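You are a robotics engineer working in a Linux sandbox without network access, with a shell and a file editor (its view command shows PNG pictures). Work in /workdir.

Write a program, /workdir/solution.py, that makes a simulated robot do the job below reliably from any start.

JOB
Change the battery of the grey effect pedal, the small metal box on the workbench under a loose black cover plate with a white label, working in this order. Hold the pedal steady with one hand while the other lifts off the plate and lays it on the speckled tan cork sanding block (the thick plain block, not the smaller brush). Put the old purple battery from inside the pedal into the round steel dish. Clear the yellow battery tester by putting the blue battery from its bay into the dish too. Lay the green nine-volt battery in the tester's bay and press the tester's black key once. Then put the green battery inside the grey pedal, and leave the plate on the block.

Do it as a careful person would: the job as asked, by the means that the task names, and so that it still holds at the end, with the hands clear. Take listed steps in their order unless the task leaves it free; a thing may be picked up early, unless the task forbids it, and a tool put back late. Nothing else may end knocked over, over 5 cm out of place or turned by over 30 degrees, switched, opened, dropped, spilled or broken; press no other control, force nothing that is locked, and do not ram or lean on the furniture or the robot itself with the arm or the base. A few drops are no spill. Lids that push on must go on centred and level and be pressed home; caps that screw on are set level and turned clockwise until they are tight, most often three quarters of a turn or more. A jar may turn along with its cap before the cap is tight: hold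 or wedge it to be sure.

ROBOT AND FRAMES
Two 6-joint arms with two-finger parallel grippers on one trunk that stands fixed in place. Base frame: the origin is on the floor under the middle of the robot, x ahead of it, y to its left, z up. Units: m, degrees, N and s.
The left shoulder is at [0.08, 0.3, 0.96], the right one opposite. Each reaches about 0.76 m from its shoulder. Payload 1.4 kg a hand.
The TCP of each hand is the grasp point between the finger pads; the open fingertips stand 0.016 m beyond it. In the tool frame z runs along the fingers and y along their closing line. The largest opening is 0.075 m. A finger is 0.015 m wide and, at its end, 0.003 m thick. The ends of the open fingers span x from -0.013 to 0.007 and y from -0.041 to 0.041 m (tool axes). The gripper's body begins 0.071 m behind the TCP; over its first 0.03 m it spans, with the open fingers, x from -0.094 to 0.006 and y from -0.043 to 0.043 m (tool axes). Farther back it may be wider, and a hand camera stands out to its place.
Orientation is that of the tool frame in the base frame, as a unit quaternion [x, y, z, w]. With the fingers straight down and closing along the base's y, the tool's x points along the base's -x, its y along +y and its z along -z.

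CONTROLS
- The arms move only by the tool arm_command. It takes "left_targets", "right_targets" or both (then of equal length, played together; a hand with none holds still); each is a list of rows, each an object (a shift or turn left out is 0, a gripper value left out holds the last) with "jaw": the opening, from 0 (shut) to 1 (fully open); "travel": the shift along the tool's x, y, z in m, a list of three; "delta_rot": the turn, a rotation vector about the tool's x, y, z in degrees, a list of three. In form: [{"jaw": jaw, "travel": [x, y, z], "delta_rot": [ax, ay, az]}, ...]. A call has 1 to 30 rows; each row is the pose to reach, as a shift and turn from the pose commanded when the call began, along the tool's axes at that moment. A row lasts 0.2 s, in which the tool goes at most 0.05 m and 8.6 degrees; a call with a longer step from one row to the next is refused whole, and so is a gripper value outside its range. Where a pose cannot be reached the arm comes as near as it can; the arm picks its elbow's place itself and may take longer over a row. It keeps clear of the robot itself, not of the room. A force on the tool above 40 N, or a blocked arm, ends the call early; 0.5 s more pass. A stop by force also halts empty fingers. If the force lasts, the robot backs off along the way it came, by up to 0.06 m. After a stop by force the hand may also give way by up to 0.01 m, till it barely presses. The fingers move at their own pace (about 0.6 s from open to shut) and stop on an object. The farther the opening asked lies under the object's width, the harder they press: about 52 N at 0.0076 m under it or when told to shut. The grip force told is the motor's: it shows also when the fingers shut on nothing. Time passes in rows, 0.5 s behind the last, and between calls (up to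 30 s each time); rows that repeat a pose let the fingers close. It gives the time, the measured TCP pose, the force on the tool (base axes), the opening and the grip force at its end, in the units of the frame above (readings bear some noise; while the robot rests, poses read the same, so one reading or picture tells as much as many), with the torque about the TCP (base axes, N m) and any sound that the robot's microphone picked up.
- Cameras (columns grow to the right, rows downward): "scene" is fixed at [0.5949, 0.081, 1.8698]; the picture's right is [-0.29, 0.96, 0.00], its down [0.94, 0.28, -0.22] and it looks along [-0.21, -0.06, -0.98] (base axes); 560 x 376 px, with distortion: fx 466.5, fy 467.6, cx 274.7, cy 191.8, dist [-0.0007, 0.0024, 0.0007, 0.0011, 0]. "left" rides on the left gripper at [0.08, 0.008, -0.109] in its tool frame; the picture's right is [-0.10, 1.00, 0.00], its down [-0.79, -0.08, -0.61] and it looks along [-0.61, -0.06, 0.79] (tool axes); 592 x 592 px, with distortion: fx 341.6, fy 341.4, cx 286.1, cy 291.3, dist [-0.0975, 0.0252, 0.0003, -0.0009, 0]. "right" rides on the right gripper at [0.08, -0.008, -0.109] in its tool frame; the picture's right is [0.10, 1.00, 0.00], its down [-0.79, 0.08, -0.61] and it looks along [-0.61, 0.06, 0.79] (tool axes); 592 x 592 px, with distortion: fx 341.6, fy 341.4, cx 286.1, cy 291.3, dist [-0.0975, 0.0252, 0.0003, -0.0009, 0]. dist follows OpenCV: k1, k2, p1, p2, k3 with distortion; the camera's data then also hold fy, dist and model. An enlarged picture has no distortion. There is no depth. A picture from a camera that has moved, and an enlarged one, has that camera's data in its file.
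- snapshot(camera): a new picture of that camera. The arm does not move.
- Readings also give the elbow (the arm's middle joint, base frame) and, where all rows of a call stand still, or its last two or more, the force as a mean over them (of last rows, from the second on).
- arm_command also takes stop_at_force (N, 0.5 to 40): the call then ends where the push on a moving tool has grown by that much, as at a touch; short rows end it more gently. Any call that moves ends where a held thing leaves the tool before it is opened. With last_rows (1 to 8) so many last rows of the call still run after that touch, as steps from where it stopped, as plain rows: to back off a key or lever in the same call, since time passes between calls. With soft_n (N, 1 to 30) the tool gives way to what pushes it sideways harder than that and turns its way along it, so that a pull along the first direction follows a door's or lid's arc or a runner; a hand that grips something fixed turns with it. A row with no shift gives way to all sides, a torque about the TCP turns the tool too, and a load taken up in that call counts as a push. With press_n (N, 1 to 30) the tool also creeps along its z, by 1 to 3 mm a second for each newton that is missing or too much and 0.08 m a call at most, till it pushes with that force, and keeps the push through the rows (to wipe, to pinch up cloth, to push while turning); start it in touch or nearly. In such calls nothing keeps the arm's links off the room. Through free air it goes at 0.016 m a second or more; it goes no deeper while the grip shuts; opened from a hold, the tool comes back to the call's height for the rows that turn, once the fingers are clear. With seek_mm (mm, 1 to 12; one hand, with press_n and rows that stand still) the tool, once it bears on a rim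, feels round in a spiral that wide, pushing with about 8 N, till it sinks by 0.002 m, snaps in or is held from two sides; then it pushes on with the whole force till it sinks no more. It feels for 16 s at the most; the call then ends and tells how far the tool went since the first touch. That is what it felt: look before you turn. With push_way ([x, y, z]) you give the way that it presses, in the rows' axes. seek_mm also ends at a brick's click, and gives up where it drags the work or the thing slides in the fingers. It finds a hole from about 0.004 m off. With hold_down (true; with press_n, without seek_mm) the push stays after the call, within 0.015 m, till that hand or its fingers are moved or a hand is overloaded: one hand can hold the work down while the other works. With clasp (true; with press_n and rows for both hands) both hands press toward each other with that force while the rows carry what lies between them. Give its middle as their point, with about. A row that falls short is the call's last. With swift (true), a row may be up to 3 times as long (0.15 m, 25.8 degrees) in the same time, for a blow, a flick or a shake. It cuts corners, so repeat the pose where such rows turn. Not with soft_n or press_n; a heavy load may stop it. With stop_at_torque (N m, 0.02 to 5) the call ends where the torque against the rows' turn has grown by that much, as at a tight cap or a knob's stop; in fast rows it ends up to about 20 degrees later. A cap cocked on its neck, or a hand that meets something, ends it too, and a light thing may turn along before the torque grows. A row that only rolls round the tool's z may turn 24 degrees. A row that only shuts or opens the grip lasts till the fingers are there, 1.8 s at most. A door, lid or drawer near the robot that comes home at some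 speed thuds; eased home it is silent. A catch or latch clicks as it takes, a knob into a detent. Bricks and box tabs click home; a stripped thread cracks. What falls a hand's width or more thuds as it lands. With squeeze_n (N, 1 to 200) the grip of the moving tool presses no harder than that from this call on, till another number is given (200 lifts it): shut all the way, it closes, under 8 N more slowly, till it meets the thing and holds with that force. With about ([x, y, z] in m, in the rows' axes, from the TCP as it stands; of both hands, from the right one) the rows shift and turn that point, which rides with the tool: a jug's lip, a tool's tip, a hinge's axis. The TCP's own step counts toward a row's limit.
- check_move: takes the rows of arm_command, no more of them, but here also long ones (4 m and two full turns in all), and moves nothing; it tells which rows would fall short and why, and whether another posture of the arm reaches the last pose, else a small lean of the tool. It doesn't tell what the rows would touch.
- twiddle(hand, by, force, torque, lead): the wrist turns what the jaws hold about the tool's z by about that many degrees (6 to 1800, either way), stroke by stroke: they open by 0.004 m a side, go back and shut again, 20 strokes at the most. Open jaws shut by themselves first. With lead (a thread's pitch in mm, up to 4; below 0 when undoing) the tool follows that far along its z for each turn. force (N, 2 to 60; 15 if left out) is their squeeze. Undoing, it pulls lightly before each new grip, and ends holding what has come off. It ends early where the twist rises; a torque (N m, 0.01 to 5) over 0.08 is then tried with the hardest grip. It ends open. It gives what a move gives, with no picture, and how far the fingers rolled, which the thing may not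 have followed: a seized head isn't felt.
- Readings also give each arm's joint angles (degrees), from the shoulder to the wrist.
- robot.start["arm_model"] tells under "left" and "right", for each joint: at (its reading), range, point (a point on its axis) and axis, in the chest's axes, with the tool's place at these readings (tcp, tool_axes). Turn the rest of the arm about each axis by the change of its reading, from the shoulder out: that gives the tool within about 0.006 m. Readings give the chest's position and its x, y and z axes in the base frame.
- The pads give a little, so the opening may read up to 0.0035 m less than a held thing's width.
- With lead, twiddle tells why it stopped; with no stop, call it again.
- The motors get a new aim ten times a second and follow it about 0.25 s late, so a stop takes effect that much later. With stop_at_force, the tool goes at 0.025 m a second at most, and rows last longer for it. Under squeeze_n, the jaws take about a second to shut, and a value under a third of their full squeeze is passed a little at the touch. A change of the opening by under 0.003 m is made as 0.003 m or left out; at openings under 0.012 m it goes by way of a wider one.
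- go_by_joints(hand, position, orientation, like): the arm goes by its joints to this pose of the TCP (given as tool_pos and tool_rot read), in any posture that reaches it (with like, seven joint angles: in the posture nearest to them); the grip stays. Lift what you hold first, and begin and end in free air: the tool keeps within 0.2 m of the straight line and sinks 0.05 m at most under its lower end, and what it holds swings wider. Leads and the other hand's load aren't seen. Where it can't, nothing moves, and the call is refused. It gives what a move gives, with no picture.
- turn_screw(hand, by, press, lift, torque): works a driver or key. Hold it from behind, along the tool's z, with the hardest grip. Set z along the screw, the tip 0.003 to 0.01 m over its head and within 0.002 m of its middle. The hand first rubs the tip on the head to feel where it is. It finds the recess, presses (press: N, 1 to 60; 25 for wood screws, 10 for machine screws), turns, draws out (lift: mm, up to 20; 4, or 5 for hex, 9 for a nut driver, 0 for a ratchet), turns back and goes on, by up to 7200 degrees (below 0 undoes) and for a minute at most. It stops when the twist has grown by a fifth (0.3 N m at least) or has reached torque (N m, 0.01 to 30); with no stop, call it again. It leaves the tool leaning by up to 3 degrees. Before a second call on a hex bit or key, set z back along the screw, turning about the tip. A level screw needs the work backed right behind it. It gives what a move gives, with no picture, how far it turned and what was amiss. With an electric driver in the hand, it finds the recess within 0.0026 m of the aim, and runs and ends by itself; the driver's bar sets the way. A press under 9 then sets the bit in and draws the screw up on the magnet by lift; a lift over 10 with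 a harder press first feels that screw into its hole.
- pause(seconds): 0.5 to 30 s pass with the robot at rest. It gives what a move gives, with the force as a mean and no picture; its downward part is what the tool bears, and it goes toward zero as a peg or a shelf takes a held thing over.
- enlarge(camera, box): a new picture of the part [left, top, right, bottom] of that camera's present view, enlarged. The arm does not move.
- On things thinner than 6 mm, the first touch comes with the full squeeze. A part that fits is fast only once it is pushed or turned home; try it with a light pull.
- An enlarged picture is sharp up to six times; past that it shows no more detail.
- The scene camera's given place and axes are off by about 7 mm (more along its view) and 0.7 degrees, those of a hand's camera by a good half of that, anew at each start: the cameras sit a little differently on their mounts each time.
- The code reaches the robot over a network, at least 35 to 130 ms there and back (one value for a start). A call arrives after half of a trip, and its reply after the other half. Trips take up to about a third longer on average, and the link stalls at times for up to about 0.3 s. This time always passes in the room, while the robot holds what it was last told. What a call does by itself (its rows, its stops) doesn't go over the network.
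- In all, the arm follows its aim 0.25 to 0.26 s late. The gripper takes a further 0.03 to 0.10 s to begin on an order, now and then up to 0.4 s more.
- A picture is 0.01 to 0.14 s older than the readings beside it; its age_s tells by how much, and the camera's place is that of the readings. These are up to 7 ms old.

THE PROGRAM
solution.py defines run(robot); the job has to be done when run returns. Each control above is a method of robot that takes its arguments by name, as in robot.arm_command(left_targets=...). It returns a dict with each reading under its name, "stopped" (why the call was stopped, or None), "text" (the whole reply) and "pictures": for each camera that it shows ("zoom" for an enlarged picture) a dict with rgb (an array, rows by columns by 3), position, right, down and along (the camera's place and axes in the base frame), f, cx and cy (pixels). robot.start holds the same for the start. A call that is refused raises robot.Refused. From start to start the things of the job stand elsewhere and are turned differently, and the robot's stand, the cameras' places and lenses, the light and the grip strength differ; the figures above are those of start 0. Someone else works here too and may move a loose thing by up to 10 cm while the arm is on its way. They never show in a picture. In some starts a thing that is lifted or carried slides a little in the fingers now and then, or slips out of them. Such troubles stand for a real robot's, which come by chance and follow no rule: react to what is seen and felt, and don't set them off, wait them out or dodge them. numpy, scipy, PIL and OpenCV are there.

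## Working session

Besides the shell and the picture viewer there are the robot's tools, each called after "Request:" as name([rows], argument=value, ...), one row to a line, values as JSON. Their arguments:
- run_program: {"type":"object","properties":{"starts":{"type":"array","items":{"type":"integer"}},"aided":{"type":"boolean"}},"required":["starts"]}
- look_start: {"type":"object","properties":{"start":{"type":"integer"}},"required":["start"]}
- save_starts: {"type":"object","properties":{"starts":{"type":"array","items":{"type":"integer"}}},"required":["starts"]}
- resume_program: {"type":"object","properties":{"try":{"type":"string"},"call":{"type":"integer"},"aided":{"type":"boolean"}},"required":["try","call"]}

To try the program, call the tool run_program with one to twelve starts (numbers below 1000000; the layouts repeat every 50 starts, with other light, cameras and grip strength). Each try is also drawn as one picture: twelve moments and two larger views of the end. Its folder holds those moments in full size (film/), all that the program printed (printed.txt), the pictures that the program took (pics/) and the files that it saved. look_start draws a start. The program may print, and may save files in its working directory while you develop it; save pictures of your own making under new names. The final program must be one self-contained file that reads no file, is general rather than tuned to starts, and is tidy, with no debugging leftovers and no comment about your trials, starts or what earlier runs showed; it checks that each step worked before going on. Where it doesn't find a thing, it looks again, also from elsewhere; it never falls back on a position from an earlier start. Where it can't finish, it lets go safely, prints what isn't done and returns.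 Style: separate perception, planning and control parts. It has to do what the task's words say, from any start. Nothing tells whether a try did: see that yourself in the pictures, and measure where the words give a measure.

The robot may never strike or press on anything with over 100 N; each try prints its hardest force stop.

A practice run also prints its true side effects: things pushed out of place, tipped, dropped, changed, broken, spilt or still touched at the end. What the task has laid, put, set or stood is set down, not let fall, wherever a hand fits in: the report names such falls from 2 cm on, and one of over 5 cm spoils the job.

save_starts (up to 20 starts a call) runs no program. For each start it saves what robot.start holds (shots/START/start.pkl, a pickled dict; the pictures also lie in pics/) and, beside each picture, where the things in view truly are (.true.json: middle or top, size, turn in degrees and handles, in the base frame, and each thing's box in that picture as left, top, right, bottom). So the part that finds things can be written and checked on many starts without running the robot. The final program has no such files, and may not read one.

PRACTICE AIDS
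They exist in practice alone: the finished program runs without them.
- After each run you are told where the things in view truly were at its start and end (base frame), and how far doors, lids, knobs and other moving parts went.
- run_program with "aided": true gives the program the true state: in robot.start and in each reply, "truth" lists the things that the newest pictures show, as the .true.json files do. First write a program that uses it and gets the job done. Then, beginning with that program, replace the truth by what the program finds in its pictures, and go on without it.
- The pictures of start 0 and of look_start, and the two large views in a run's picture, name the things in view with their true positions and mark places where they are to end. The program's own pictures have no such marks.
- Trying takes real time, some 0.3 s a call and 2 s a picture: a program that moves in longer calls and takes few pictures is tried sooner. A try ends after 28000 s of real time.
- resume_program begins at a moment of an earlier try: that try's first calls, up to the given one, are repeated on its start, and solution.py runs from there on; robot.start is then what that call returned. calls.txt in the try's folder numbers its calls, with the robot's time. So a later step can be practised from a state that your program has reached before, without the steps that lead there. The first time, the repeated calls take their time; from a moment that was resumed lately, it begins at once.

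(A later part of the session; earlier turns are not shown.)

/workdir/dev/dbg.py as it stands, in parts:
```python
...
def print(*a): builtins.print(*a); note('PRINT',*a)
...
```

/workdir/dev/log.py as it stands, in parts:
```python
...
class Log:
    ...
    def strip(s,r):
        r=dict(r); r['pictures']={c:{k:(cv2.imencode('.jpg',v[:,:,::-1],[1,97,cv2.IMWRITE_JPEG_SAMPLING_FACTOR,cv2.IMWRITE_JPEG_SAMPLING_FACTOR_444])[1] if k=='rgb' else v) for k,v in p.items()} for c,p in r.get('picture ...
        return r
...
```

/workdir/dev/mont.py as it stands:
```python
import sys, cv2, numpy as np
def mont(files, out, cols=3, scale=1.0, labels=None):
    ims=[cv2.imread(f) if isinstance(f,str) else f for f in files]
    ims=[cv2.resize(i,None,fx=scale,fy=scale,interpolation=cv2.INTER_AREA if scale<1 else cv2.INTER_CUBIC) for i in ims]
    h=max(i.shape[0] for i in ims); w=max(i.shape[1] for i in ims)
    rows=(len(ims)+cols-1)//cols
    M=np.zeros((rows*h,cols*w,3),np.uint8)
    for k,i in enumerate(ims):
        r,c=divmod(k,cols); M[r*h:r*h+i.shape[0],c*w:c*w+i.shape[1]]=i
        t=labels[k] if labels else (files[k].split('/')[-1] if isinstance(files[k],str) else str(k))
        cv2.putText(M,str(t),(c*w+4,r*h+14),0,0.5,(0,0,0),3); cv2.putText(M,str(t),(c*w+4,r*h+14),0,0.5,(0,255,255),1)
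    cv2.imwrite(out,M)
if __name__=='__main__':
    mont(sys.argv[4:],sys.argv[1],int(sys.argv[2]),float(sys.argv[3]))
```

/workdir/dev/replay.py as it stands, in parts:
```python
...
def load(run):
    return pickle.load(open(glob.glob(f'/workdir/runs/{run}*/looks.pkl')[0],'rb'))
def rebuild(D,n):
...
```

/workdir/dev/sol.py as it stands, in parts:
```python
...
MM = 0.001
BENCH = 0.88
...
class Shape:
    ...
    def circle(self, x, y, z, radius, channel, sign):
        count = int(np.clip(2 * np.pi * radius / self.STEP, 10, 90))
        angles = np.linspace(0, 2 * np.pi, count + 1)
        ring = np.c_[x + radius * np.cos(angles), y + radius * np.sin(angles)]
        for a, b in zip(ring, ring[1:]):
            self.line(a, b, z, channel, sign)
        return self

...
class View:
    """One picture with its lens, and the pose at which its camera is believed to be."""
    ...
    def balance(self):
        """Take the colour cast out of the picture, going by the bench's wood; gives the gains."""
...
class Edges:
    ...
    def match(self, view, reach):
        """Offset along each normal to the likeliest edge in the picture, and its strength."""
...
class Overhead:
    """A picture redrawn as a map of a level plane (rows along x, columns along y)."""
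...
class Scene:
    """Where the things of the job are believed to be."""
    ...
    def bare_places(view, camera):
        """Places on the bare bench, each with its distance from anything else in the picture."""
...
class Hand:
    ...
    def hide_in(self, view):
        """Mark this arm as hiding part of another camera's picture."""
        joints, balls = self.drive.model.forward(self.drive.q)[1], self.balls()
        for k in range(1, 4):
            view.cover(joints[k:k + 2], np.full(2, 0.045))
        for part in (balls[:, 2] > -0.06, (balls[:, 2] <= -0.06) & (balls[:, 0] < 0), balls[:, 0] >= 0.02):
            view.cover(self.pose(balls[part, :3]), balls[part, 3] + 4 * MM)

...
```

Request:
run_program(starts=[2,3,4,6,7,8], aided=true)

```text
start 2: the program ran to its end; ended at 325 s after 174 calls; force stops 0; side effects: none; picture: runs/016_start2/film.png
truly, at the start (base frame, m): grey effect pedal middle [0.47, -0.02, 0.904], turned 0.0 degrees; pedal base plate middle [0.445, -0.014, 0.929], turned 0.0 degrees; sanding block middle [0.416, 0.176, 0.895], turned 104.0 degrees; old nine-volt battery middle [0.498, -0.021, 0.904], turned -90.0 degrees; steel parts dish middle [0.55, 0.15, 0.901], turned -90.0 degrees; blue nine-volt battery middle [0.502, -0.175, 0.902], turned -90.0 degrees; green nine-volt battery middle [0.415, -0.108, 0.888], turned -141.0 degrees; tester bay top [0.502, -0.173, 0.894], turned -90.0 degrees; battery test key middle [0.502, -0.235, 0.909], slid to -0.0 (shut 0.0, open 0.002); battery tester middle [0.52, -0.2, 0.893], turned -90.0 degrees; grey pedal jack middle [0.446, -0.059, 0.902], turned to 0.0 degrees (shut 0.0, open 8.0); scorched soldering board middle [0.715, 0.315, 0.883], turned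 -90.0 degrees; top bench drawer middle [0.535, -0.62, 0.76], slid to 0.0 (shut 0.0, open 0.36); red plectrum middle [0.664, 0.095, 0.881], turned -60.0 degrees; spare guitar neck middle [0.678, -0.459, 0.89], turned -90.0 degrees; blue plectrum middle [0.66, 0.059, 0.881], turned 10.0 degrees
truly, at the end (base frame, m): grey effect pedal middle [0.471, -0.02, 0.904], turned 0.0 degrees; pedal base plate middle [0.415, 0.177, 0.911], turned -77.0 degrees; sanding block middle [0.416, 0.176, 0.895], turned 104.0 degrees; old nine-volt battery middle [0.56, 0.082, 0.902], turned -30.0 degrees; steel parts dish middle [0.576, 0.101, 0.901], turned -90.0 degrees; blue nine-volt battery middle [0.577, 0.126, 0.902], turned -30.0 degrees; green nine-volt battery middle [0.501, -0.02, 0.904], turned -90.0 degrees; tester bay top [0.501, -0.173, 0.894], turned -89.0 degrees; battery test key middle [0.501, -0.235, 0.909], slid to -0.0 (shut 0.0, open 0.002); battery tester middle [0.518, -0.2, 0.893], turned -89.0 degrees; grey pedal jack middle [0.447, -0.058, 0.902], turned to 0.0 degrees (shut 0.0, open 8.0); volume pot middle [0.675, 0.32, 0.903], turned -90.0 degrees; pot holding block middle [0.675, 0.305, 0.895], turned -90.0 degrees; red hookup wire middle [0.675, 0.288, 0.908], turned -90.0 degrees
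truly, parts that move: battery test key slides from 0 (shut) to 2 (open) mm: -0 at the start, -0 to 2 on the way, -0 at the end; grey pedal jack turns from 0 (shut) to 8 (open) degrees: 0 at the start, 0 to 0 on the way, 0 at the end; top bench drawer slides from 0 (shut) to 360 (open) mm: 0 at the start, 0 to 0 on the way, 0 at the end
Trying again: the dish has moved.
The battery is changed.
real time 304

start 3: the program ran to its end; ended at 434 s after 242 calls; force stops 0; side effects: none; picture: runs/016_start3/film.png
truly, at the start (base frame, m): grey effect pedal middle [0.52, 0.03, 0.904], turned 0.0 degrees; pedal base plate middle [0.495, 0.036, 0.929], turned 0.0 degrees; sanding block middle [0.474, 0.165, 0.895], turned -94.0 degrees; old nine-volt battery middle [0.548, 0.029, 0.904], turned -90.0 degrees; steel parts dish middle [0.6, 0.2, 0.901], turned -90.0 degrees; blue nine-volt battery middle [0.552, -0.125, 0.902], turned -90.0 degrees; green nine-volt battery middle [0.423, -0.05, 0.888], turned -5.0 degrees; tester bay top [0.552, -0.123, 0.894], turned -90.0 degrees; battery test key middle [0.552, -0.185, 0.909], slid to -0.0 (shut 0.0, open 0.002); battery tester middle [0.57, -0.15, 0.893], turned -90.0 degrees; grey pedal jack middle [0.496, -0.009, 0.902], turned to 0.0 degrees (shut 0.0, open 8.0); top bench drawer middle [0.585, -0.57, 0.76], slid to 0.0 (shut 0.0, open 0.36); pot holding block middle [0.725, 0.355, 0.895], turned -90.0 degrees; red hookup wire middle [0.725, 0.338, 0.908], turned -90.0 degrees; volume pot middle [0.725, 0.37, 0.903], turned -90.0 degrees; desoldering wick middle [0.741, 0.214, 0.884], turned -20.0 degrees
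truly, at the end (base frame, m): grey effect pedal middle [0.517, 0.025, 0.904], turned 2.0 degrees; pedal base plate middle [0.436, 0.24, 0.911], turned -5.0 degrees; sanding block middle [0.433, 0.237, 0.895], turned -96.0 degrees; old nine-volt battery middle [0.602, 0.174, 0.902], turned 0.0 degrees; steel parts dish middle [0.6, 0.2, 0.901], turned -90.0 degrees; blue nine-volt battery middle [0.576, 0.216, 0.902], turned 30.0 degrees; green nine-volt battery middle [0.545, 0.022, 0.904], turned -107.0 degrees; tester bay top [0.553, -0.121, 0.894], turned -91.0 degrees; battery test key middle [0.552, -0.183, 0.909], slid to -0.0 (shut 0.0, open 0.002); battery tester middle [0.57, -0.148, 0.893], turned -91.0 degrees; grey pedal jack middle [0.494, -0.015, 0.902], turned to 0.0 degrees (shut 0.0, open 8.0)
truly, parts that move: battery test key slides from 0 (shut) to 2 (open) mm: -0 at the start, -0 to 2 on the way, -0 at the end; grey pedal jack turns from 0 (shut) to 8 (open) degrees: 0 at the start, 0 to 0 on the way, 0 at the end; top bench drawer slides from 0 (shut) to 360 (open) mm: 0 at the start, 0 to 0 on the way, 0 at the end
Trying again: the block has moved.
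Trying again: the block is not where it was.
Trying again: the block has moved.
Trying again: the block has moved.
Trying again: the dish has moved.
The battery is changed.
real time 452

start 4: the program ran to its end; ended at 352 s after 181 calls; force stops 0; side effects: nine volt on the floor; nine volt was dropped, not set down; blue nine-volt battery was let fall 87 cm into its place; picture: runs/016_start4/film.png
truly, at the start (base frame, m): grey effect pedal middle [0.52, -0.07, 0.904], turned 0.0 degrees; pedal base plate middle [0.495, -0.064, 0.929], turned 0.0 degrees; sanding block middle [0.44, 0.068, 0.895], turned -122.0 degrees; old nine-volt battery middle [0.548, -0.071, 0.904], turned -90.0 degrees; steel parts dish middle [0.591, 0.1, 0.901], turned -83.0 degrees; blue nine-volt battery middle [0.552, -0.225, 0.902], turned -90.0 degrees; green nine-volt battery middle [0.485, -0.183, 0.888], turned 0.0 degrees; tester bay top [0.552, -0.223, 0.894], turned -90.0 degrees; battery test key middle [0.552, -0.285, 0.909], slid to -0.0 (shut 0.0, open 0.002); grey pedal jack middle [0.496, -0.109, 0.902], turned to 0.0 degrees (shut 0.0, open 8.0); battery tester middle [0.57, -0.25, 0.893], turned -90.0 degrees
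truly, at the end (base frame, m): grey effect pedal middle [0.519, -0.069, 0.904], turned 0.0 degrees; pedal base plate middle [0.448, 0.064, 0.911], turned -31.0 degrees; sanding block middle [0.44, 0.068, 0.895], turned -122.0 degrees; old nine-volt battery middle [0.576, 0.083, 0.902], turned -150.0 degrees; steel parts dish middle [0.591, 0.1, 0.901], turned -83.0 degrees; blue nine-volt battery middle [0.337, -0.039, 0.013], turned 68.0 degrees; green nine-volt battery middle [0.485, -0.183, 0.888], turned 0.0 degrees; tester bay top [0.553, -0.224, 0.894], turned -90.0 degrees; battery test key middle [0.553, -0.286, 0.909], slid to -0.0 (shut 0.0, open 0.002); battery tester middle [0.571, -0.251, 0.893], turned -90.0 degrees; grey pedal jack middle [0.495, -0.107, 0.902], turned to 0.0 degrees (shut 0.0, open 8.0)
truly, parts that move: battery test key slides from 0 (shut) to 2 (open) mm: -0 at the start, -0 to -0 on the way, -0 at the end; grey pedal jack turns from 0 (shut) to 8 (open) degrees: 0 at the start, 0 to 0 on the way, 0 at the end; case latch wing turns from 0 (shut) to 180 (open) degrees: 0 at the start, 0 to 0 on the way, 0 at the end
Stopping: the blue battery cannot be found.
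Not done: put the blue battery into the dish; test the green battery; put the green battery into the pedal; check the result
real time 352

start 6: the program ran to its end; ended at 446 s after 246 calls; force stops 0; side effects: none; picture: runs/016_start6/film.png
truly, at the start (base frame, m): grey effect pedal middle [0.52, 0.03, 0.904], turned 0.0 degrees; pedal base plate middle [0.495, 0.036, 0.929], turned 0.0 degrees; sanding block middle [0.433, 0.164, 0.895], turned 70.0 degrees; old nine-volt battery middle [0.548, 0.029, 0.904], turned -90.0 degrees; steel parts dish middle [0.6, 0.2, 0.901], turned -90.0 degrees; blue nine-volt battery middle [0.552, -0.125, 0.902], turned -90.0 degrees; green nine-volt battery middle [0.465, -0.08, 0.888], turned -35.0 degrees; tester bay top [0.552, -0.123, 0.894], turned -90.0 degrees; battery test key middle [0.552, -0.185, 0.909], slid to -0.0 (shut 0.0, open 0.002); battery tester middle [0.57, -0.15, 0.893], turned -90.0 degrees; top bench drawer middle [0.585, -0.57, 0.76], slid to 0.0 (shut 0.0, open 0.36); pot holding block middle [0.725, 0.355, 0.895], turned -90.0 degrees; red hookup wire middle [0.725, 0.338, 0.908], turned -90.0 degrees; volume pot middle [0.725, 0.37, 0.903], turned -90.0 degrees; desoldering wick middle [0.741, 0.214, 0.884], turned -20.0 degrees; red plectrum middle [0.714, 0.145, 0.881], turned -60.0 degrees
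truly, at the end (base frame, m): grey effect pedal middle [0.522, 0.031, 0.904], turned -1.0 degrees; pedal base plate middle [0.434, 0.165, 0.911], turned 70.0 degrees; old nine-volt battery middle [0.624, 0.182, 0.902], turned 30.0 degrees; steel parts dish middle [0.6, 0.2, 0.901], turned -90.0 degrees; blue nine-volt battery middle [0.589, 0.223, 0.902], turned 30.0 degrees; green nine-volt battery middle [0.549, 0.024, 0.904], turned -91.0 degrees; tester bay top [0.554, -0.125, 0.894], turned -90.0 degrees; battery test key middle [0.554, -0.186, 0.909], slid to -0.0 (shut 0.0, open 0.002); battery tester middle [0.572, -0.151, 0.893], turned -90.0 degrees; grey pedal jack middle [0.497, -0.008, 0.902], turned to 0.0 degrees (shut 0.0, open 8.0)
truly, parts that move: battery test key slides from 0 (shut) to 2 (open) mm: -0 at the start, -0 to 2 on the way, -0 at the end; top bench drawer slides from 0 (shut) to 360 (open) mm: 0 at the start, 0 to 0 on the way, 0 at the end; grey pedal jack turns from 0 (shut) to 8 (open) degrees: 0 at the start, 0 to 0 on the way, 0 at the end
Trying again: the blue battery is not where it was.
Trying again: the blue battery has moved.
The battery is changed.
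real time 396

start 7: the program ran to its end; ended at 303 s after 179 calls; force stops 0; side effects: none; picture: runs/016_start7/film.png
truly, at the start (base frame, m): grey effect pedal middle [0.47, -0.02, 0.904], turned 0.0 degrees; pedal base plate middle [0.445, -0.014, 0.929], turned 0.0 degrees; sanding block middle [0.398, 0.261, 0.895], turned 146.0 degrees; old nine-volt battery middle [0.498, -0.021, 0.904], turned -90.0 degrees; steel parts dish middle [0.55, 0.15, 0.901], turned -90.0 degrees; blue nine-volt battery middle [0.502, -0.175, 0.902], turned -90.0 degrees; green nine-volt battery middle [0.425, -0.187, 0.888], turned -85.0 degrees; tester bay top [0.502, -0.173, 0.894], turned -90.0 degrees; battery test key middle [0.502, -0.235, 0.909], slid to -0.0 (shut 0.0, open 0.002); battery tester middle [0.52, -0.2, 0.893], turned -90.0 degrees; grey pedal jack middle [0.446, -0.059, 0.902], turned to 0.0 degrees (shut 0.0, open 8.0); pot holding block middle [0.675, 0.305, 0.895], turned -90.0 degrees; red hookup wire middle [0.675, 0.288, 0.908], turned -90.0 degrees; desoldering wick middle [0.691, 0.164, 0.884], turned -20.0 degrees; volume pot middle [0.675, 0.32, 0.903], turned -90.0 degrees; red plectrum middle [0.664, 0.095, 0.881], turned -60.0 degrees
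truly, at the end (base frame, m): grey effect pedal middle [0.47, -0.02, 0.904], turned 0.0 degrees; pedal base plate middle [0.38, 0.272, 0.911], turned -34.0 degrees; sanding block middle [0.399, 0.26, 0.895], turned 146.0 degrees; old nine-volt battery middle [0.551, 0.124, 0.902], turned -1.0 degrees; steel parts dish middle [0.55, 0.15, 0.901], turned -90.0 degrees; blue nine-volt battery middle [0.532, 0.167, 0.902], turned -150.0 degrees; green nine-volt battery middle [0.502, -0.019, 0.904], turned -91.0 degrees; tester bay top [0.502, -0.173, 0.894], turned -90.0 degrees; battery test key middle [0.502, -0.235, 0.909], slid to -0.0 (shut 0.0, open 0.002); battery tester middle [0.52, -0.2, 0.893], turned -90.0 degrees; grey pedal jack middle [0.446, -0.059, 0.902], turned to -0.0 degrees (shut 0.0, open 8.0); volume pot middle [0.675, 0.32, 0.903], turned -90.0 degrees; pot holding block middle [0.675, 0.305, 0.895], turned -90.0 degrees; red hookup wire middle [0.675, 0.288, 0.908], turned -90.0 degrees
truly, parts that move: battery test key slides from 0 (shut) to 2 (open) mm: -0 at the start, -0 to 2 on the way, -0 at the end; grey pedal jack turns from 0 (shut) to 8 (open) degrees: 0 at the start, 0 to 0 on the way, -0 at the end; top bench drawer slides from 0 (shut) to 360 (open) mm: 0 at the start, 0 to 0 on the way, 0 at the end
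Trying again: the block has moved.
The battery is changed.
real time 281

start 8: the program ran to its end; ended at 437 s after 279 calls; force stops 0; side effects: none; picture: runs/016_start8/film.png
truly, at the start (base frame, m): grey effect pedal middle [0.52, -0.02, 0.904], turned 0.0 degrees; pedal base plate middle [0.495, -0.014, 0.929], turned 0.0 degrees; sanding block middle [0.445, 0.239, 0.895], turned -123.0 degrees; old nine-volt battery middle [0.548, -0.021, 0.904], turned -90.0 degrees; steel parts dish middle [0.6, 0.15, 0.901], turned -90.0 degrees; blue nine-volt battery middle [0.552, -0.175, 0.902], turned -90.0 degrees; green nine-volt battery middle [0.463, -0.112, 0.888], turned 157.0 degrees; tester bay top [0.552, -0.173, 0.894], turned -90.0 degrees; battery test key middle [0.552, -0.235, 0.909], slid to -0.0 (shut 0.0, open 0.002); battery tester middle [0.57, -0.2, 0.893], turned -90.0 degrees; grey pedal jack middle [0.496, -0.059, 0.902], turned to 0.0 degrees (shut 0.0, open 8.0); pot holding block middle [0.725, 0.305, 0.895], turned -90.0 degrees; volume pot middle [0.725, 0.32, 0.903], turned -90.0 degrees; red hookup wire middle [0.725, 0.288, 0.908], turned -90.0 degrees; desoldering wick middle [0.741, 0.164, 0.884], turned -20.0 degrees; top bench drawer middle [0.585, -0.62, 0.76], slid to 0.0 (shut 0.0, open 0.36)
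truly, at the end (base frame, m): grey effect pedal middle [0.519, -0.023, 0.904], turned 1.0 degrees; pedal base plate middle [0.446, 0.239, 0.911], turned 57.0 degrees; sanding block middle [0.445, 0.239, 0.895], turned -123.0 degrees; old nine-volt battery middle [0.611, 0.176, 0.902], turned 0.0 degrees; steel parts dish middle [0.6, 0.15, 0.901], turned -90.0 degrees; blue nine-volt battery middle [0.584, 0.132, 0.902], turned -60.0 degrees; green nine-volt battery middle [0.547, -0.021, 0.904], turned -89.0 degrees; tester bay top [0.553, -0.175, 0.894], turned -89.0 degrees; battery test key middle [0.553, -0.237, 0.909], slid to -0.0 (shut 0.0, open 0.002); battery tester middle [0.571, -0.201, 0.893], turned -89.0 degrees; grey pedal jack middle [0.495, -0.062, 0.902], turned to 0.0 degrees (shut 0.0, open 8.0)
truly, parts that move: battery test key slides from 0 (shut) to 2 (open) mm: -0 at the start, -0 to 2 on the way, -0 at the end; grey pedal jack turns from 0 (shut) to 8 (open) degrees: 0 at the start, 0 to 0 on the way, 0 at the end; top bench drawer slides from 0 (shut) to 360 (open) mm: 0 at the start, 0 to 0 on the way, 0 at the end
Trying again: the fingers do not get round the plate.
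Trying again: the blue battery has moved.
Trying again: the blue battery has moved.
The battery is changed.
real time 418
```

```bash
cd /workdir/runs; sed -n '/MOVE blue/,$p' 016_start4/trace.txt | cut -c1-230 | head -60
```

```text
MOVE blue battery
INSPECT blue battery
   #91 t=157 right rows=12  [ 535.3 -219.6 1013.2] w=29.9 g=0 F= [6.5 0.7 2.9]
  look #92 right 0.7s corr [-0.4  2.9  2.   0.9 -0.1 -0.2] ped 0.88/158 e[3.1 5.3 0. ]-1 | tes 0.89/220 e[1.3 4.6 0. ]-0 | blu 0.89/45 e[2.9 4.7 0.5]1 | gre 0.88/35 e[2.2 4.5 0.5]-0
 plan 1.4s ('right blue battery cost 3.75 at [ 552.9 -220.4  923.8] yaw 1 pitch 20 roll 0 open 57', '->', 'bench', (np.float64(1.3925841046781469), array([0.5, 0.2]), 0))
   #93 t=160 right rows=1 jaw=57.0 [ 532.4 -220.2 1012.7] w=56.9 g=0 F= [-1.6 -0.1 -2.6]
 approach right blue battery cost 3.75 at [ 552.9 -220.4  923.8] yaw 1 pitch 20 roll 0 open 57
   #94 t=162 right rows=3  [ 551.4 -220.7  965.7] w=56.9 g=0 F= [-2.   0.2  0.7]
  look #95 right 0.5s corr [-0.5  1.2  0.7 -0.1 -0.2  0. ] ped 0.91/99 e[3.1 5.1 0. ]-1 | tes 0.90/216 e[1.5 4.4 0. ]-1 | blu 0.90/36 e[2.9 4.4 0.5]1 | gre 0.94/34 e[2.1 4.6 0.5]-0
   #96 t=163 right rows=4  [ 552.  -221.7  937.6] w=56.9 g=0 F= [-2.3  0.   0.6]
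  look #97 right 0.5s corr [-0.  -0.1 -0.3 -0.1 -0.1 -0.1] ped 0.89/86 e[3.  5.1 0. ]-1 | tes 0.90/201 e[1.4 4.5 0. ]-0 | blu 0.92/36 e[3.  4.5 0.5]0 | gre 0.96/42 e[2.2 4.6 0.5]-0
  steer miss [-0.1  0.6  0.1  0.1] angle 0.3
   #98 t=165 right rows=4  [ 553.6 -221.7  927. ] w=56.9 g=0 F= [4.9 1.4 4.7]
  lowered; off by [ 0.9  0.1 -0.2] (np.float64(0.0029999999996337887), np.float64(0.0015000000001220704)) {}
   #99 t=167 right rows=1 jaw=0.0 [ 554.2 -222.2  927.3] w=43.9 g=36 F= [5.4 2.  4.7]
   #100 t=168 right rows=3  [ 552.5 -221.8  948.4] w=43.9 g=36 F= [-6.7 -2.1 -2.1]
  look #101 right 0.7s corr [-0.1 -0.3 -0.  -0.  -0.1 -0.1] ped 0.89/90 e[2.8 5.4 0. ]-1 | tes 0.93/120 e[0.9 5.1 0. ]-0 | blu* 0.93/38 e[2.  4.9 0.6]-0 | gre 0.92/37 e[1.9 5.  0.5]-0
     grip [ 6.2 -1.1 20.5]  yaw 0 pitch 20 roll -1 load tilt [-0.3 -2.1]
 approach right bench cost 1.57 at [391.2 -97.8 909.8] yaw -29 pitch 22 roll -1 open 52
   #102 t=172 right rows=15  [393.2 -92.5 978.9] w=43.9 g=36 F= [4.  1.4 0.6]
  look #103 right 1.4s corr [ 1.8  1.6 -0.5 -0.1 -0.3 -0.2] pla 0.82/85 e[3.2 3.3 0.5]0 | ped 0.92/142 e[3.  3.9 0. ]-1 | tes 0.79/145 e[1.  4.8 0. ]-1 | blo 0.87/24 e[2.5 2.3 0. ]0 | dis 0.90/84 e[ 2.   2.7 -0. ] | pur 0.87/20 e[
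     grip [ 5.6 -1.4 21.2]  yaw -29 pitch 25 roll 5 load tilt [-5.4  3.8]
   #104 t=175 right rows=5  [391.  -92.2 931.3] w=43.9 g=36 F= [ 1.6 -0.6  0.5]
  look #105 right 1.2s corr [ 1.1  0.7 -0.1  0.1 -0.2 -0.2] pla 0.83/38 e[3.4 3.4 0.5]0 | ped 0.82/116 e[2.8 4.2 0. ]-1 | tes 0.80/148 e[0.8 5.5 0. ]-1 | blo 0.96/16 e[2.5 2.5 0. ]0 | dis 0.69/62 e[ 1.4  3.1 -0. ] | blu* 0.98/38 e
     grip [ 5.9 -1.4 20.8]  yaw -30 pitch 22 roll -1 load tilt [-0.1  0.7]
  steer miss [-3.5 -0.7  1.8  0.2] angle 0.4
   #106 t=178 right rows=2  [387.8 -94.8 929.9] w=43.9 g=36 F= [0.8 1.9 1.1]
  look #107 right 1.0s corr [ 0.   0.2 -0.2  0.   0.1 -0. ] pla 0.81/32 e[3.7 3.5 0.5]-0 | ped 0.83/119 e[2.4 4.2 0. ]-1 | tes 0.78/154 e[ 0.6  5.7 -0. ]-1 | blo 0.97/14 e[2.5 2.5 0. ]0 | dis 0.68/59 e[ 1.1  3.1 -0. ] | blu* 0.98/
     grip [ 5.9 -1.4 20.9]  yaw -29 pitch 21 roll -2 load tilt [1.2 0.5]
  steer miss [ 0.2  0.9  3.4 -0. ] angle 0.9
   #108 t=180 right rows=6  [390.5 -94.6 913.2] w=43.9 g=36 F= [0.9 1.2 4.7]
  lowered; off by [ 1.5  0.2 -0.4] () {'push': 0.004, 'slack': 0.003}
   #109 t=182 right rows=3 jaw=52.0 [391.9 -93.9 913.5] w=51.9 g=0 F= [0.3 1.4 1.5] heard=thud
   #110 t=183 right rows=3  [392.1 -93.7 924.9] w=51.9 g=0 F= [-0.4 -0.6 -2. ]
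INSPECT blue battery
   #111 t=186 right rows=14  [395.4 -95.7 999.3] w=51.9 g=0 F= [-4.2 -2.2 -3. ]
  look #112 right 1.6s corr [-1.7  0.2  0.2 -0.   0.   0.5] pla 0.93/159 e[3.3 3.4 0.5]0 | ped 0.93/173 e[2.9 4.1 0. ]-1 | tes 0.81/190 e[0.4 4.8 0. ]-0 | blo 0.93/50 e[2.8 2.4 0. ]0 | blu? 0.00/39 e[ 56.6 -60.8 875.5]172 | gre 0.
   #113 t=191 right rows=13  [ 265.2 -348.3 1063. ] w=51.9 g=0 F= [ 2.6 -0.7  2.6]
  survey #114 1.7s pla 0.73/206 e[3.3 3.4 0.5]0 | ped 0.87/231 e[2.9 4.1 0. ]-1 | tes 0.74/236 e[0.4 4.8 0. ]-0 | blo 0.96/54 e[2.8 2.4 0. ]0 | dis 0.98/180 e[ 1.1  3.1 -0. ] | pur 0.90/43 e[3.6 3.2 0.1]-2 | blu? 0.02/50 e[ 56.6 -
   #115 t=196 right rows=13  [396.4 -94.1 999.9] w=51.9 g=0 F= [-4.  -2.7 -0.8]
  look #116 right 2.3s corr [ 0.7 -1.1 -0.   0.   0.  -0.2] pla 0.93/162 e[2.9 3.4 0.5]0 | ped 0.93/173 e[2.7 4.4 0. ]-1 | tes 0.82/192 e[0.6 5.4 0. ]-1 | blo 0.95/51 e[2.5 2.4 0. ]0 | blu? 0.00/39 e[ 56.6 -60.8 875.5]172 | gre 0.
   #117 t=201 right rows=11  [ 386.4 -105.3 1022.7] w=51.9 g=0 F= [3.5 2.1 2.1]
  look #118 right 1.7s corr [-1.9  0.5  0.7 -0.2  0.1  0.2] pla 0.91/151 e[3.1 3.4 0.5]1 | ped 0.94/215 e[2.8 4.3 0. ]-0 | blo 0.94/51 e[2.8 2.3 0. ]0 | blu? 0.00/43 e[ 56.6 -60.8 875.5]172 | gre 0.74/50 e[2.5 4.3 0.5]-0
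   #119 t=208 right rows=20  [ 403.2 -101.5  984.1] w=51.9 g=0 F= [0.5 0.5 1.8]
  look #120 right 2.1s corr [ 1.8  1.  -1.3 -0.  -0.2  0. ] pla 0.92/71 e[2.8 3.4 0.5]0 | ped 0.95/152 e[2.6 4.3 0. ]-1 | tes 0.82/175 e[0.8 5.5 0. ]-0 | blo 0.81/25 e[2.7 2.4 0. ]0 | dis 0.93/66 e[ 1.4  3.2 -0. ] | blu? 0.00/50 e
   #121 t=213 right rows=13  [ 379.3   95.2 1040.1] w=51.9 g=0 F= [-3.2 -4.9 -3.1]
  look #122 right 1.9s corr [-0.8 -2.3  0.1  0.3  0.7  0. ] pla 0.88/206 e[2.7 3.8 0.5]0 | ped 0.88/112 e[2.6 3.9 0. ]-0 | blo 0.90/52 e[2.4 2.7 0. ]0 | dis 0.83/159 e[ 1.9  3.3 -0. ] | pur 0.90/36 e[3.6 3.1 0.1]-2 | blu? 0.00/0 e
   #123 t=218 right rows=10  [ 412.1 -124.4 1043.8] w=51.9 g=0 F= [2.4 1.7 0.7]
  look #124 right 2.4s corr [-0.6  1.1  1.3 -0.1 -0.3  0.2] pla 0.86/206 e[2.7 3.8 0.5]0 | ped 0.89/215 e[2.7 4.2 0. ]-0 | tes 0.83/236 e[0.7 4.8 0. ]-0 | blo 0.94/52 e[2.4 2.6 0. ]0 | blu? 0.28/36 e[ 56.6 -60.8 875.5]172 | gre 0.
   #125 t=223 right rows=12  [ 267.2 -349.  1066.1] w=51.9 g=0 F= [0.9 0.7 1.6]
   #126 t=226 left rows=11  [ 507.4  205.4 1029.2] w=75.0 g=0 F= [-5.4  2.3 -2.6]
  look #127 left 1.4s corr [-2.   0.9  1.4  0.4  0.3  0.2] pla 0.96/69 e[2.9 3.5 0.5]0 | ped 0.95/43 e[2.3 4.3 0. ]-0 | blo 0.96/22 e[2.6 3.3 0. ]0 | dis 0.89/171 e[ 2.9  3.4 -0. ] | pur 0.82/39 e[3.  2.5 0. ]-1 | blu? 0.00/0 e[ 5
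   #128 t=230 left rows=11  [ 271.7  335.  1054.4] w=75.0 g=0 F= [ 2.  -0.3  1.6]
   #129 t=233 right rows=12  [ 521.6 -208.4 1044.5] w=51.9 g=0 F= [-6.2 -1.7 -3.5]
  look #130 right 1.8s corr [ 0.2 -3.4 -0.7  0.   0.1 -0.5] ped 0.90/208 e[3.3 3.9 0. ]-1 | tes 0.87/220 e[0.9 4.6 0. ]-0 | pur 0.92/17 e[2.4 3.6 0.1]-1 | blu? 0.00/0 e[ 56.6 -60.8 875.5]172 | gre 0.73/34 e[1.9 4.1 0.5]0
   #131 t=238 right rows=12  [ 267.7 -345.3 1062.4] w=51.9 g=0 F= [3.1 0.6 2.5]
   #132 t=240 left rows=6  [ 403.7  315.5 1034.1] w=75.0 g=0 F= [-3.6  1.4 -2.1]
  look #133 left 1.0s corr [ 0.2  0.4 -0.   0.  -0.1  0.1] pla 0.88/48 e[2.7 3.5 0.5]1 | blo 0.95/27 e[2.8 3.2 0. ]0 | blu? 0.00/0 e[ 56.6 -60.8 875.5]172
   #134 t=243 left rows=6  [ 271.2  334.9 1053.4] w=75.0 g=0 F= [ 1.5 -0.7  2. ]
   #135 t=244 right rows=6  [ 401.9 -321.6 1043.3] w=51.9 g=0 F= [-3.8 -0.6 -3.4]
```

```bash
cd /workdir/dev; cat > t27.py <<'E'
from replay import *
ims=[]
for run in sys.argv[1:]:
    D=load(run); L=[l for l in D['looks'] if l['kind']=='survey' and 'n' in l][0]; job,L,by=rebuild(D,L['n'])
    v=View(job.robot.pic); 
    for h in job.crew.hands: h.hide_in(v)
    v.balance(); ch=Overhead(v,v.pose,BENCH); im=np.uint8(np.clip(ch.rgb[:,:,::-1],0,255)).copy(); im[~ch.valid]//=3
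    for xy,room in Scene.bare_places(v,v.pose):
        c=((xy-ch.CORNER)/MM).astype(int); cv2.circle(im,(int(c[1]),int(c[0])),2,(0,0,255) if room<.04 else (0,255,0),-1)
    ims.append(im)
cv2.imwrite('/workdir/view/a.png',np.vstack(ims))
E
python3 t27.py 016_start4 016_start2
```

```text
(no output)
```

View /workdir/view/a.png

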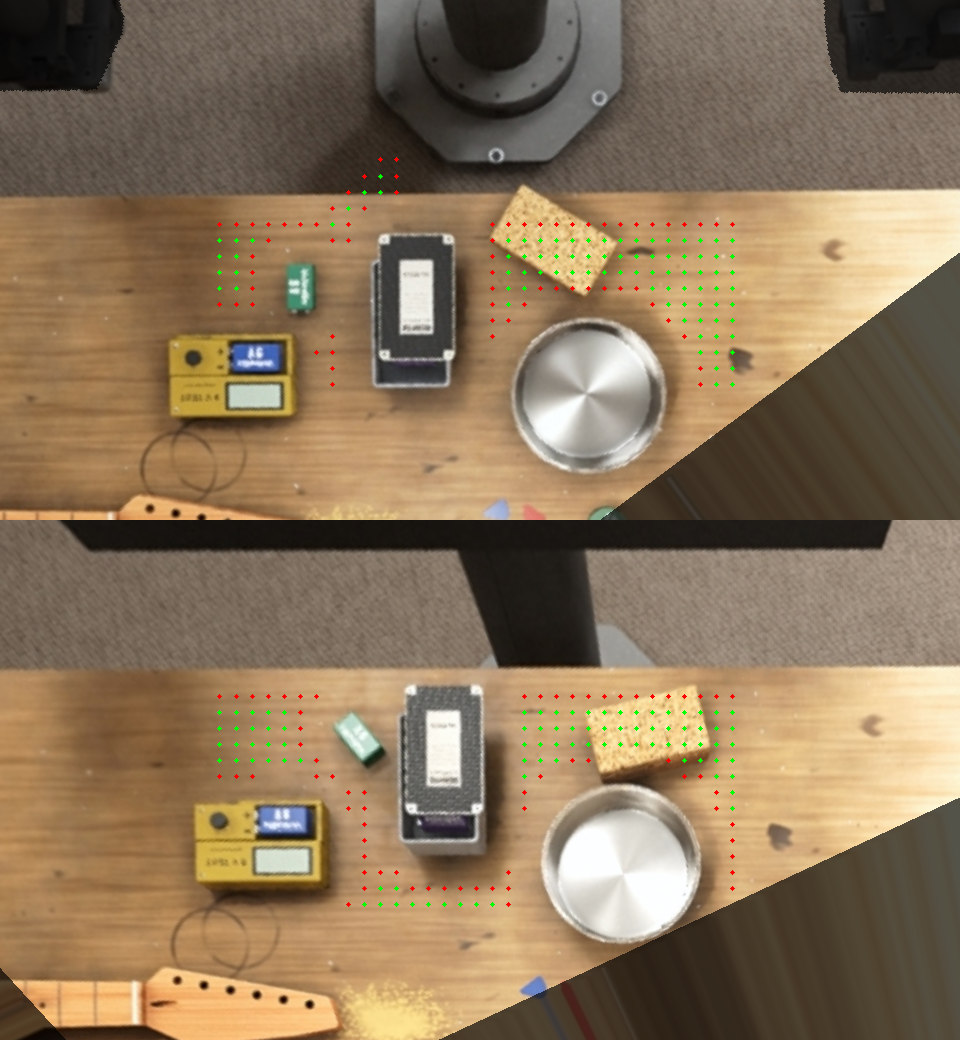

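```bash
cd /workdir/runs; f(){ grep -v "^   #" $1/trace.txt | sed -n "$2" | python3 -c "
import sys,re
keep=sys.argv[1].split(',')
for l in sys.stdin:
    l=l.rstrip()
    if l.startswith(('  look','  survey')):
        h=re.match(r'  (look #\d+ \w+ \S+ corr \[.*?\]|survey #\d+ \S+)',l); parts=[p for p in l[h.end():].strip().split(' | ') if p[:3] in keep]; l=re.sub(r'\s+',' ',h.group(1)+' '+' | '.join(parts))
    print(l[:200])" $3; }; declare -f f > /workdir/dev/fn.sh; f 016_start3 '/approach left plate/,/MOVE purple/p' pla,blo,ped; echo; f 016_start7 '/approach left block/,/MOVE purple/p' pla,blo,ped
```

```text
 approach left plate cost 5.02 at [445.1  41.4 938.4] yaw -1 pitch 40 roll 0 open 75
look #27 left 2.3s corr [-0. 1.1 0.1 0.1 0.4 -0.2] pla 0.75/206 e[5.4 4.7 0.5]-0 | ped 0.86/114 e[6.9 4.4 0. ]-1 | blo? 0.57/60 e[ 45.2 -66.5 -0. ]2
look #29 left 2.3s corr [ 0.4 -0.2 -0.1 0. 0. -0. ] pla 0.80/206 e[5.4 4.5 0.5]-0 | ped 0.85/123 e[7. 4.4 0. ]-1 | blo? 0.59/56 e[ 45.2 -66.5 -0. ]2
  steer miss [-1.4 -0.3  3.7  0. ] angle 0.4
look #32 left 1.7s corr [ 0.2 0.1 -0.1 0. 0. 0. ] pla 0.80/206 e[5.6 4.5 0.5]-0 | ped 0.85/129 e[7.1 4.3 0. ]-1 | blo? 0.39/49 e[ 45.2 -66.5 -0. ]2
  steer miss [0.2 0.3 3.1 0. ] angle 0.6
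  lowered; off by [-0.  -0.6  1.7] (0.0, np.float64(0.0030000000024638465)) {}
look #36 left 2.2s corr [ 0.1 -0.3 -0.3 0. 0.1 -0. ] pla* 0.79/190 e[6.2 5.3 0.4]-1 | ped 0.88/49 e[7.2 4.6 0. ]-1 | blo? 0.60/57 e[ 45.2 -66.5 -0. ]2
     grip [-35.9   0.4  43.3]  yaw 2 pitch 38 roll 1 load tilt [-1.   1.3]
 approach left block cost 0.41 at [480.8 224.6 925.4] yaw -94 pitch 39 roll 5 open 75
look #39 left 2.5s corr [-0.2 -1.8 -0.2 -0.1 -0.6 0.4] pla* 0.39/205 e[ 3.9 0.2 16.3]-4 | ped 0.77/55 e[5.3 5.5 0. ]1 | blo 0.76/104 e[8. 3.1 0. ]0
     grip [-35.9   0.4  43.3]  yaw -94 pitch 39 roll 9 load tilt [-0.6  8.9]
PRINT Trying again: the block has moved.
survey #40 1.6s ped 0.97/55 e[5.3 5.5 0. ]1
MOVE plate
look #41 left 0.8s corr [-0.1 -0.1 -0.4 0. 0. 0.1] pla* 0.40/206 e[ 3.9 0. 15.9]-4 | ped 0.81/55 e[5.2 5.6 0. ]0 | blo 0.76/104 e[8.1 3. 0. ]0
     grip [-35.9   0.4  43.3]  yaw -94 pitch 39 roll 9 load tilt [-0.6  8.9]
 approach left block cost 1.36 at [445.9 294.  925.4] yaw -96 pitch 39 roll 5 open 75
look #43 left 0.6s corr [ 1.4 0.1 1.5 0.2 -0. -0.1] pla* 0.00/0 e[ 4.4 -0.1 17. ]-4 | ped 0.83/100 e[5.5 5.4 0. ]1 | blo 0.55/80 e[7.3 3.2 0. ]-0
     grip [-35.9   0.4  43.3]  yaw -97 pitch 38 roll 8 load tilt [-1.1  8.3]
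look #45 left 1.5s corr [ 0.1 0.4 0.2 0. 0.1 -0. ] pla* 0.26/197 e[ 5.6 1.8 12. ]-2 | ped 0.78/121 e[5.7 5.3 0. ]1 | blo? 0.22/72 e[7.3 3.2 0. ]-0
     grip [-35.9   0.4  43.3]  yaw -96 pitch 40 roll 5 load tilt [0.8 5.5]
  steer miss [-1.3 -2.1 -4.6 -0.3] angle 1.0
look #51 left 1.7s corr [-0.2 0.1 0.2 0. 0. -0. ] pla* 0.26/193 e[ 6.5 2.3 11.2]-2 | ped 0.72/121 e[ 6. 5.3 -0. ]0 | blo? 0.26/73 e[7.3 3.2 0. ]-0
     grip [-35.9   0.4  43.3]  yaw -96 pitch 40 roll 4 load tilt [1.1 4.3]
PRINT Trying again: the block is not where it was.
survey #52 1.6s ped 0.96/54 e[ 6. 5.3 -0. ]0 | blo 0.55/58 e[7.3 3.2 0. ]-0
MOVE plate
INSPECT block
look #54 left 0.6s corr [ 0.4 1.3 0.5 -0.3 -0.4 0.2] pla* 0.32/195 e[11.1 3.5 10.6]-1 | ped 0.86/181 e[5.8 4.2 0. ]0 | blo 0.82/104 e[ 6.8 4.4 -0. ]-1
     grip [-35.9   0.4  43.3]  yaw -5 pitch 17 roll 0 load tilt [-22.7   0.6]
look #55 left 0.7s corr [-0.1 0.2 0.1 -0.1 -0. -0. ] pla* 0.30/181 e[10.9 3.7 10.7]-1 | ped 0.87/182 e[5.8 3.9 0. ]-0 | blo 0.82/104 e[ 6.6 4.5 -0. ]-1
     grip [-35.9   0.4  43.3]  yaw -5 pitch 17 roll 0 load tilt [-22.7   0.5]
 approach left block cost 2.50 at [384.8 248.1 922.3] yaw -7 pitch 39 roll -0 open 75
look #57 left 1.9s corr [-0.9 -0. -0. -0.2 -0.5 -0.1] pla* 0.44/189 e[8.3 4.5 9. ]-1 | ped 0.81/225 e[6.1 4. 0. ]-1 | blo? 0.12/104 e[ 6.6 4.5 -0. ]-1
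     grip [-35.9   0.4  43.3]  yaw -7 pitch 43 roll -0 load tilt [ 3.3 -0.2]
look #59 left 2.4s corr [ 1.8 -0.1 0.2 0. 0. -0.3] pla* 0.38/177 e[10. 3.8 9.4]-2 | ped 0.83/180 e[6.4 4.4 0. ]0 | blo 0.53/58 e[-11.4 4.1 0. ]-1
     grip [-35.9   0.4  43.3]  yaw -7 pitch 39 roll 0 load tilt [-0.4  0.3]
PRINT Trying again: the block has moved.
survey #60 1.9s ped 0.83/54 e[6.4 4.4 0. ]0 | blo 0.67/34 e[-11.4 4.1 0. ]-1
MOVE plate
look #61 left 0.8s corr [ 0.8 0.1 -0.3 -0. -0. -0.1] pla* 0.37/180 e[10.8 3.8 9.2]-1 | ped 0.83/178 e[6.6 4.5 0. ]0 | blo 0.54/58 e[-11.3 4.1 0. ]-1
     grip [-35.9   0.4  43.3]  yaw -7 pitch 39 roll 0 load tilt [-0.4  0.3]
 approach left block cost 2.26 at [427.3 296.  925.4] yaw -97 pitch 39 roll 5 open 75
look #63 left 1.6s corr [-3. -0.2 -0.5 0.5 0.6 0.5] pla* 0.85/39 e[4.9 6.6 4.1]-2 | ped 0.88/120 e[5.8 4.5 0. ]0 | blo? 0.09/104 e[-11.3 4.1 0. ]-1
     grip [-28.9  -0.7  47.4] SLID yaw -97 pitch 37 roll 7 load tilt [-12.9   7.5]
PRINT Trying again: the block has moved.
survey #64 2.3s ped 0.95/54 e[5.8 4.5 0. ]0 | blo? 0.21/41 e[-11.3 4.1 0. ]-1
MOVE plate
INSPECT block
look #66 left 3.0s corr [ 0.7 0.2 0.9 -0.1 -0.2 0.2] pla* 0.84/47 e[3.8 4. 5.7]-1 | ped 0.91/221 e[5.4 4.1 0. ]0 | blo 0.68/104 e[ 2. 4.7 -0. ]-0
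     grip [-28.9  -0.1  47.2]  yaw -5 pitch 17 roll 0 load tilt [-32.1   0.2]
look #67 left 0.8s corr [ 0.2 -0. -0.4 0. -0. -0. ] pla* 0.85/46 e[4.1 4.1 5.3]-1 | ped 0.90/221 e[5.4 3.9 0. ]0 | blo 0.67/104 e[ 1.8 4.8 -0. ]-0
     grip [-29.    0.   47.3]  yaw -5 pitch 17 roll 0 load tilt [-32.1   0.3]
 approach left block cost 2.50 at [380.5 247.9 920.6] yaw -6 pitch 49 roll -0 open 75
look #69 left 0.6s corr [-2.4 -1.6 1. 0.3 -0.7 0.3] pla* 0.49/197 e[4. 1.2 0.4]-3 | ped 0.79/130 e[5.4 3.8 0. ]-0 | blo 0.54/104 e[3. 5.3 0. ]0
     grip [-27.9  -1.1  47.8]  yaw -6 pitch 53 roll 0 load tilt [5.3 1.7]
look #71 left 1.4s corr [-0.5 -0.6 0.1 0. 0.2 -0.1] pla* 0.41/206 e[3.5 3.3 1.9]-1 | ped 0.72/112 e[5.6 4.4 0. ]-0 | blo? 0.09/104 e[3. 5.3 0. ]0
     grip [-28.8  -0.1  47.2]  yaw -6 pitch 49 roll 0 load tilt [-0.5  0.1]
  steer miss [-0.8 -0.4 -2.4 -0.3] angle 0.5
  lowered; off by [ 3.6 -1.   1.5] () {'push': 0.004, 'slack': 0.003}
INSPECT plate
look #79 left 0.9s corr [ 1.2 -0.1 -1. -0.3 0.5 0. ] pla 0.98/206 e[5.3 3.4 0.6]0 | ped 0.90/218 e[6. 3.2 0. ]0 | blo 0.94/54 e[5.1 3.2 0. ]-0
MOVE purple battery

 approach left block cost 0.04 at [357.2 286.9 924.2] yaw -33 pitch 25 roll 0 open 75
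look #48 left 0.7s corr [-2.2 0.2 3.6 -0.1 -0.2 -0.4] pla* 0.88/188 e[-1.3 -1.4 0.4]-0 | blo 0.55/43 e[-1.2 -0.4 -0. ]1
     grip [-37.4  -0.3  31.8]  yaw -33 pitch 28 roll 2 load tilt [3.1 2.2]
look #50 left 1.8s corr [-0.5 0.4 1.4 -0. -0.1 0. ] pla* 0.88/187 e[-1.4 -0.5 1.9]-0 | blo 0.68/37 e[-18.6 9.9 -0. ]0
     grip [-37.4  -0.3  31.7]  yaw -33 pitch 25 roll -0 load tilt [-0.4 -0.2]
PRINT Trying again: the block has moved.
survey #51 6.3s ped 0.91/154 e[ 0.2 -1.1 0. ]1
MOVE plate
look #52 left 0.7s corr [ 0.1 0.2 0.5 -0. -0. 0. ] pla* 0.87/187 e[-2.5 -1.3 1.4]-0 | blo 0.69/38 e[-18.6 9.9 -0. ]0
     grip [-37.3  -0.3  31.6]  yaw -33 pitch 25 roll -0 load tilt [-0.4 -0.3]
 approach left block cost 0.04 at [340.2 297.1 924.4] yaw -33 pitch 25 roll 0 open 75
look #54 left 0.6s corr [ 0.7 -0.4 0.2 0.2 0.1 0. ] pla* 0.87/188 e[-0.9 -1.2 2.1]-0 | blo 0.65/42 e[-19.4 10.4 -0. ]0
     grip [-37.5  -0.3  31.8]  yaw -33 pitch 27 roll 2 load tilt [2.5 2.3]
look #56 left 0.5s corr [ 0.6 0.1 -0. -0. 0.1 -0.1] pla* 0.89/187 e[-1.4 -0.9 1.9]0 | blo 0.69/28 e[-20.5 10.7 -0. ]0
     grip [-37.2  -0.3  31.6]  yaw -34 pitch 25 roll 0 load tilt [-0.4 -0.1]
  steer miss [ 0.9  0.3 -0.5  0.2] angle 0.4
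  lowered; off by [ 1.2 -0.7  0.4] () {'push': 0.004, 'slack': 0.003}
INSPECT plate
look #64 left 0.4s corr [ 0.4 0.9 -1.4 -0.4 -0.5 0.3] pla 0.98/196 e[-0.6 -1. 0.7]0 | ped 0.95/80 e[-1.7 -0.9 0. ]-0
MOVE purple battery
```

```bash
cd /workdir; ls runs/016_start3 | tr '\n' ' ' | cut -c1-600; python3 dev/mont.py view/a.png 3 0.6 runs/016_start3/v036* runs/016_start3/v039* runs/016_start3/v045* runs/016_start3/v054* runs/016_start3/v071* runs/016_start7/v050*
```

```text
calls.txt film film.png looks.pkl pics printed.txt solution.py trace.txt v005_scene.jpg v008_left.jpg v012_right.jpg v015_left.jpg v018_right.jpg v021_right.jpg v023_right.jpg v027_left.jpg v029_left.jpg v032_left.jpg v036_left.jpg v039_left.jpg v040_scene.jpg v041_left.jpg v043_left.jpg v045_left.jpg v051_left.jpg v052_scene.jpg v054_left.jpg v055_left.jpg v057_left.jpg v059_left.jpg v060_scene.jpg v061_left.jpg v063_left.jpg v064_scene.jpg v066_left.jpg v067_left.jpg v069_left.jpg v071_left.jpg v079_left.jpg v081_scene.jpg v083_left.jpg v086_left.jpg v088_left.jpg v090_left.jpg v093_left.jpg
```

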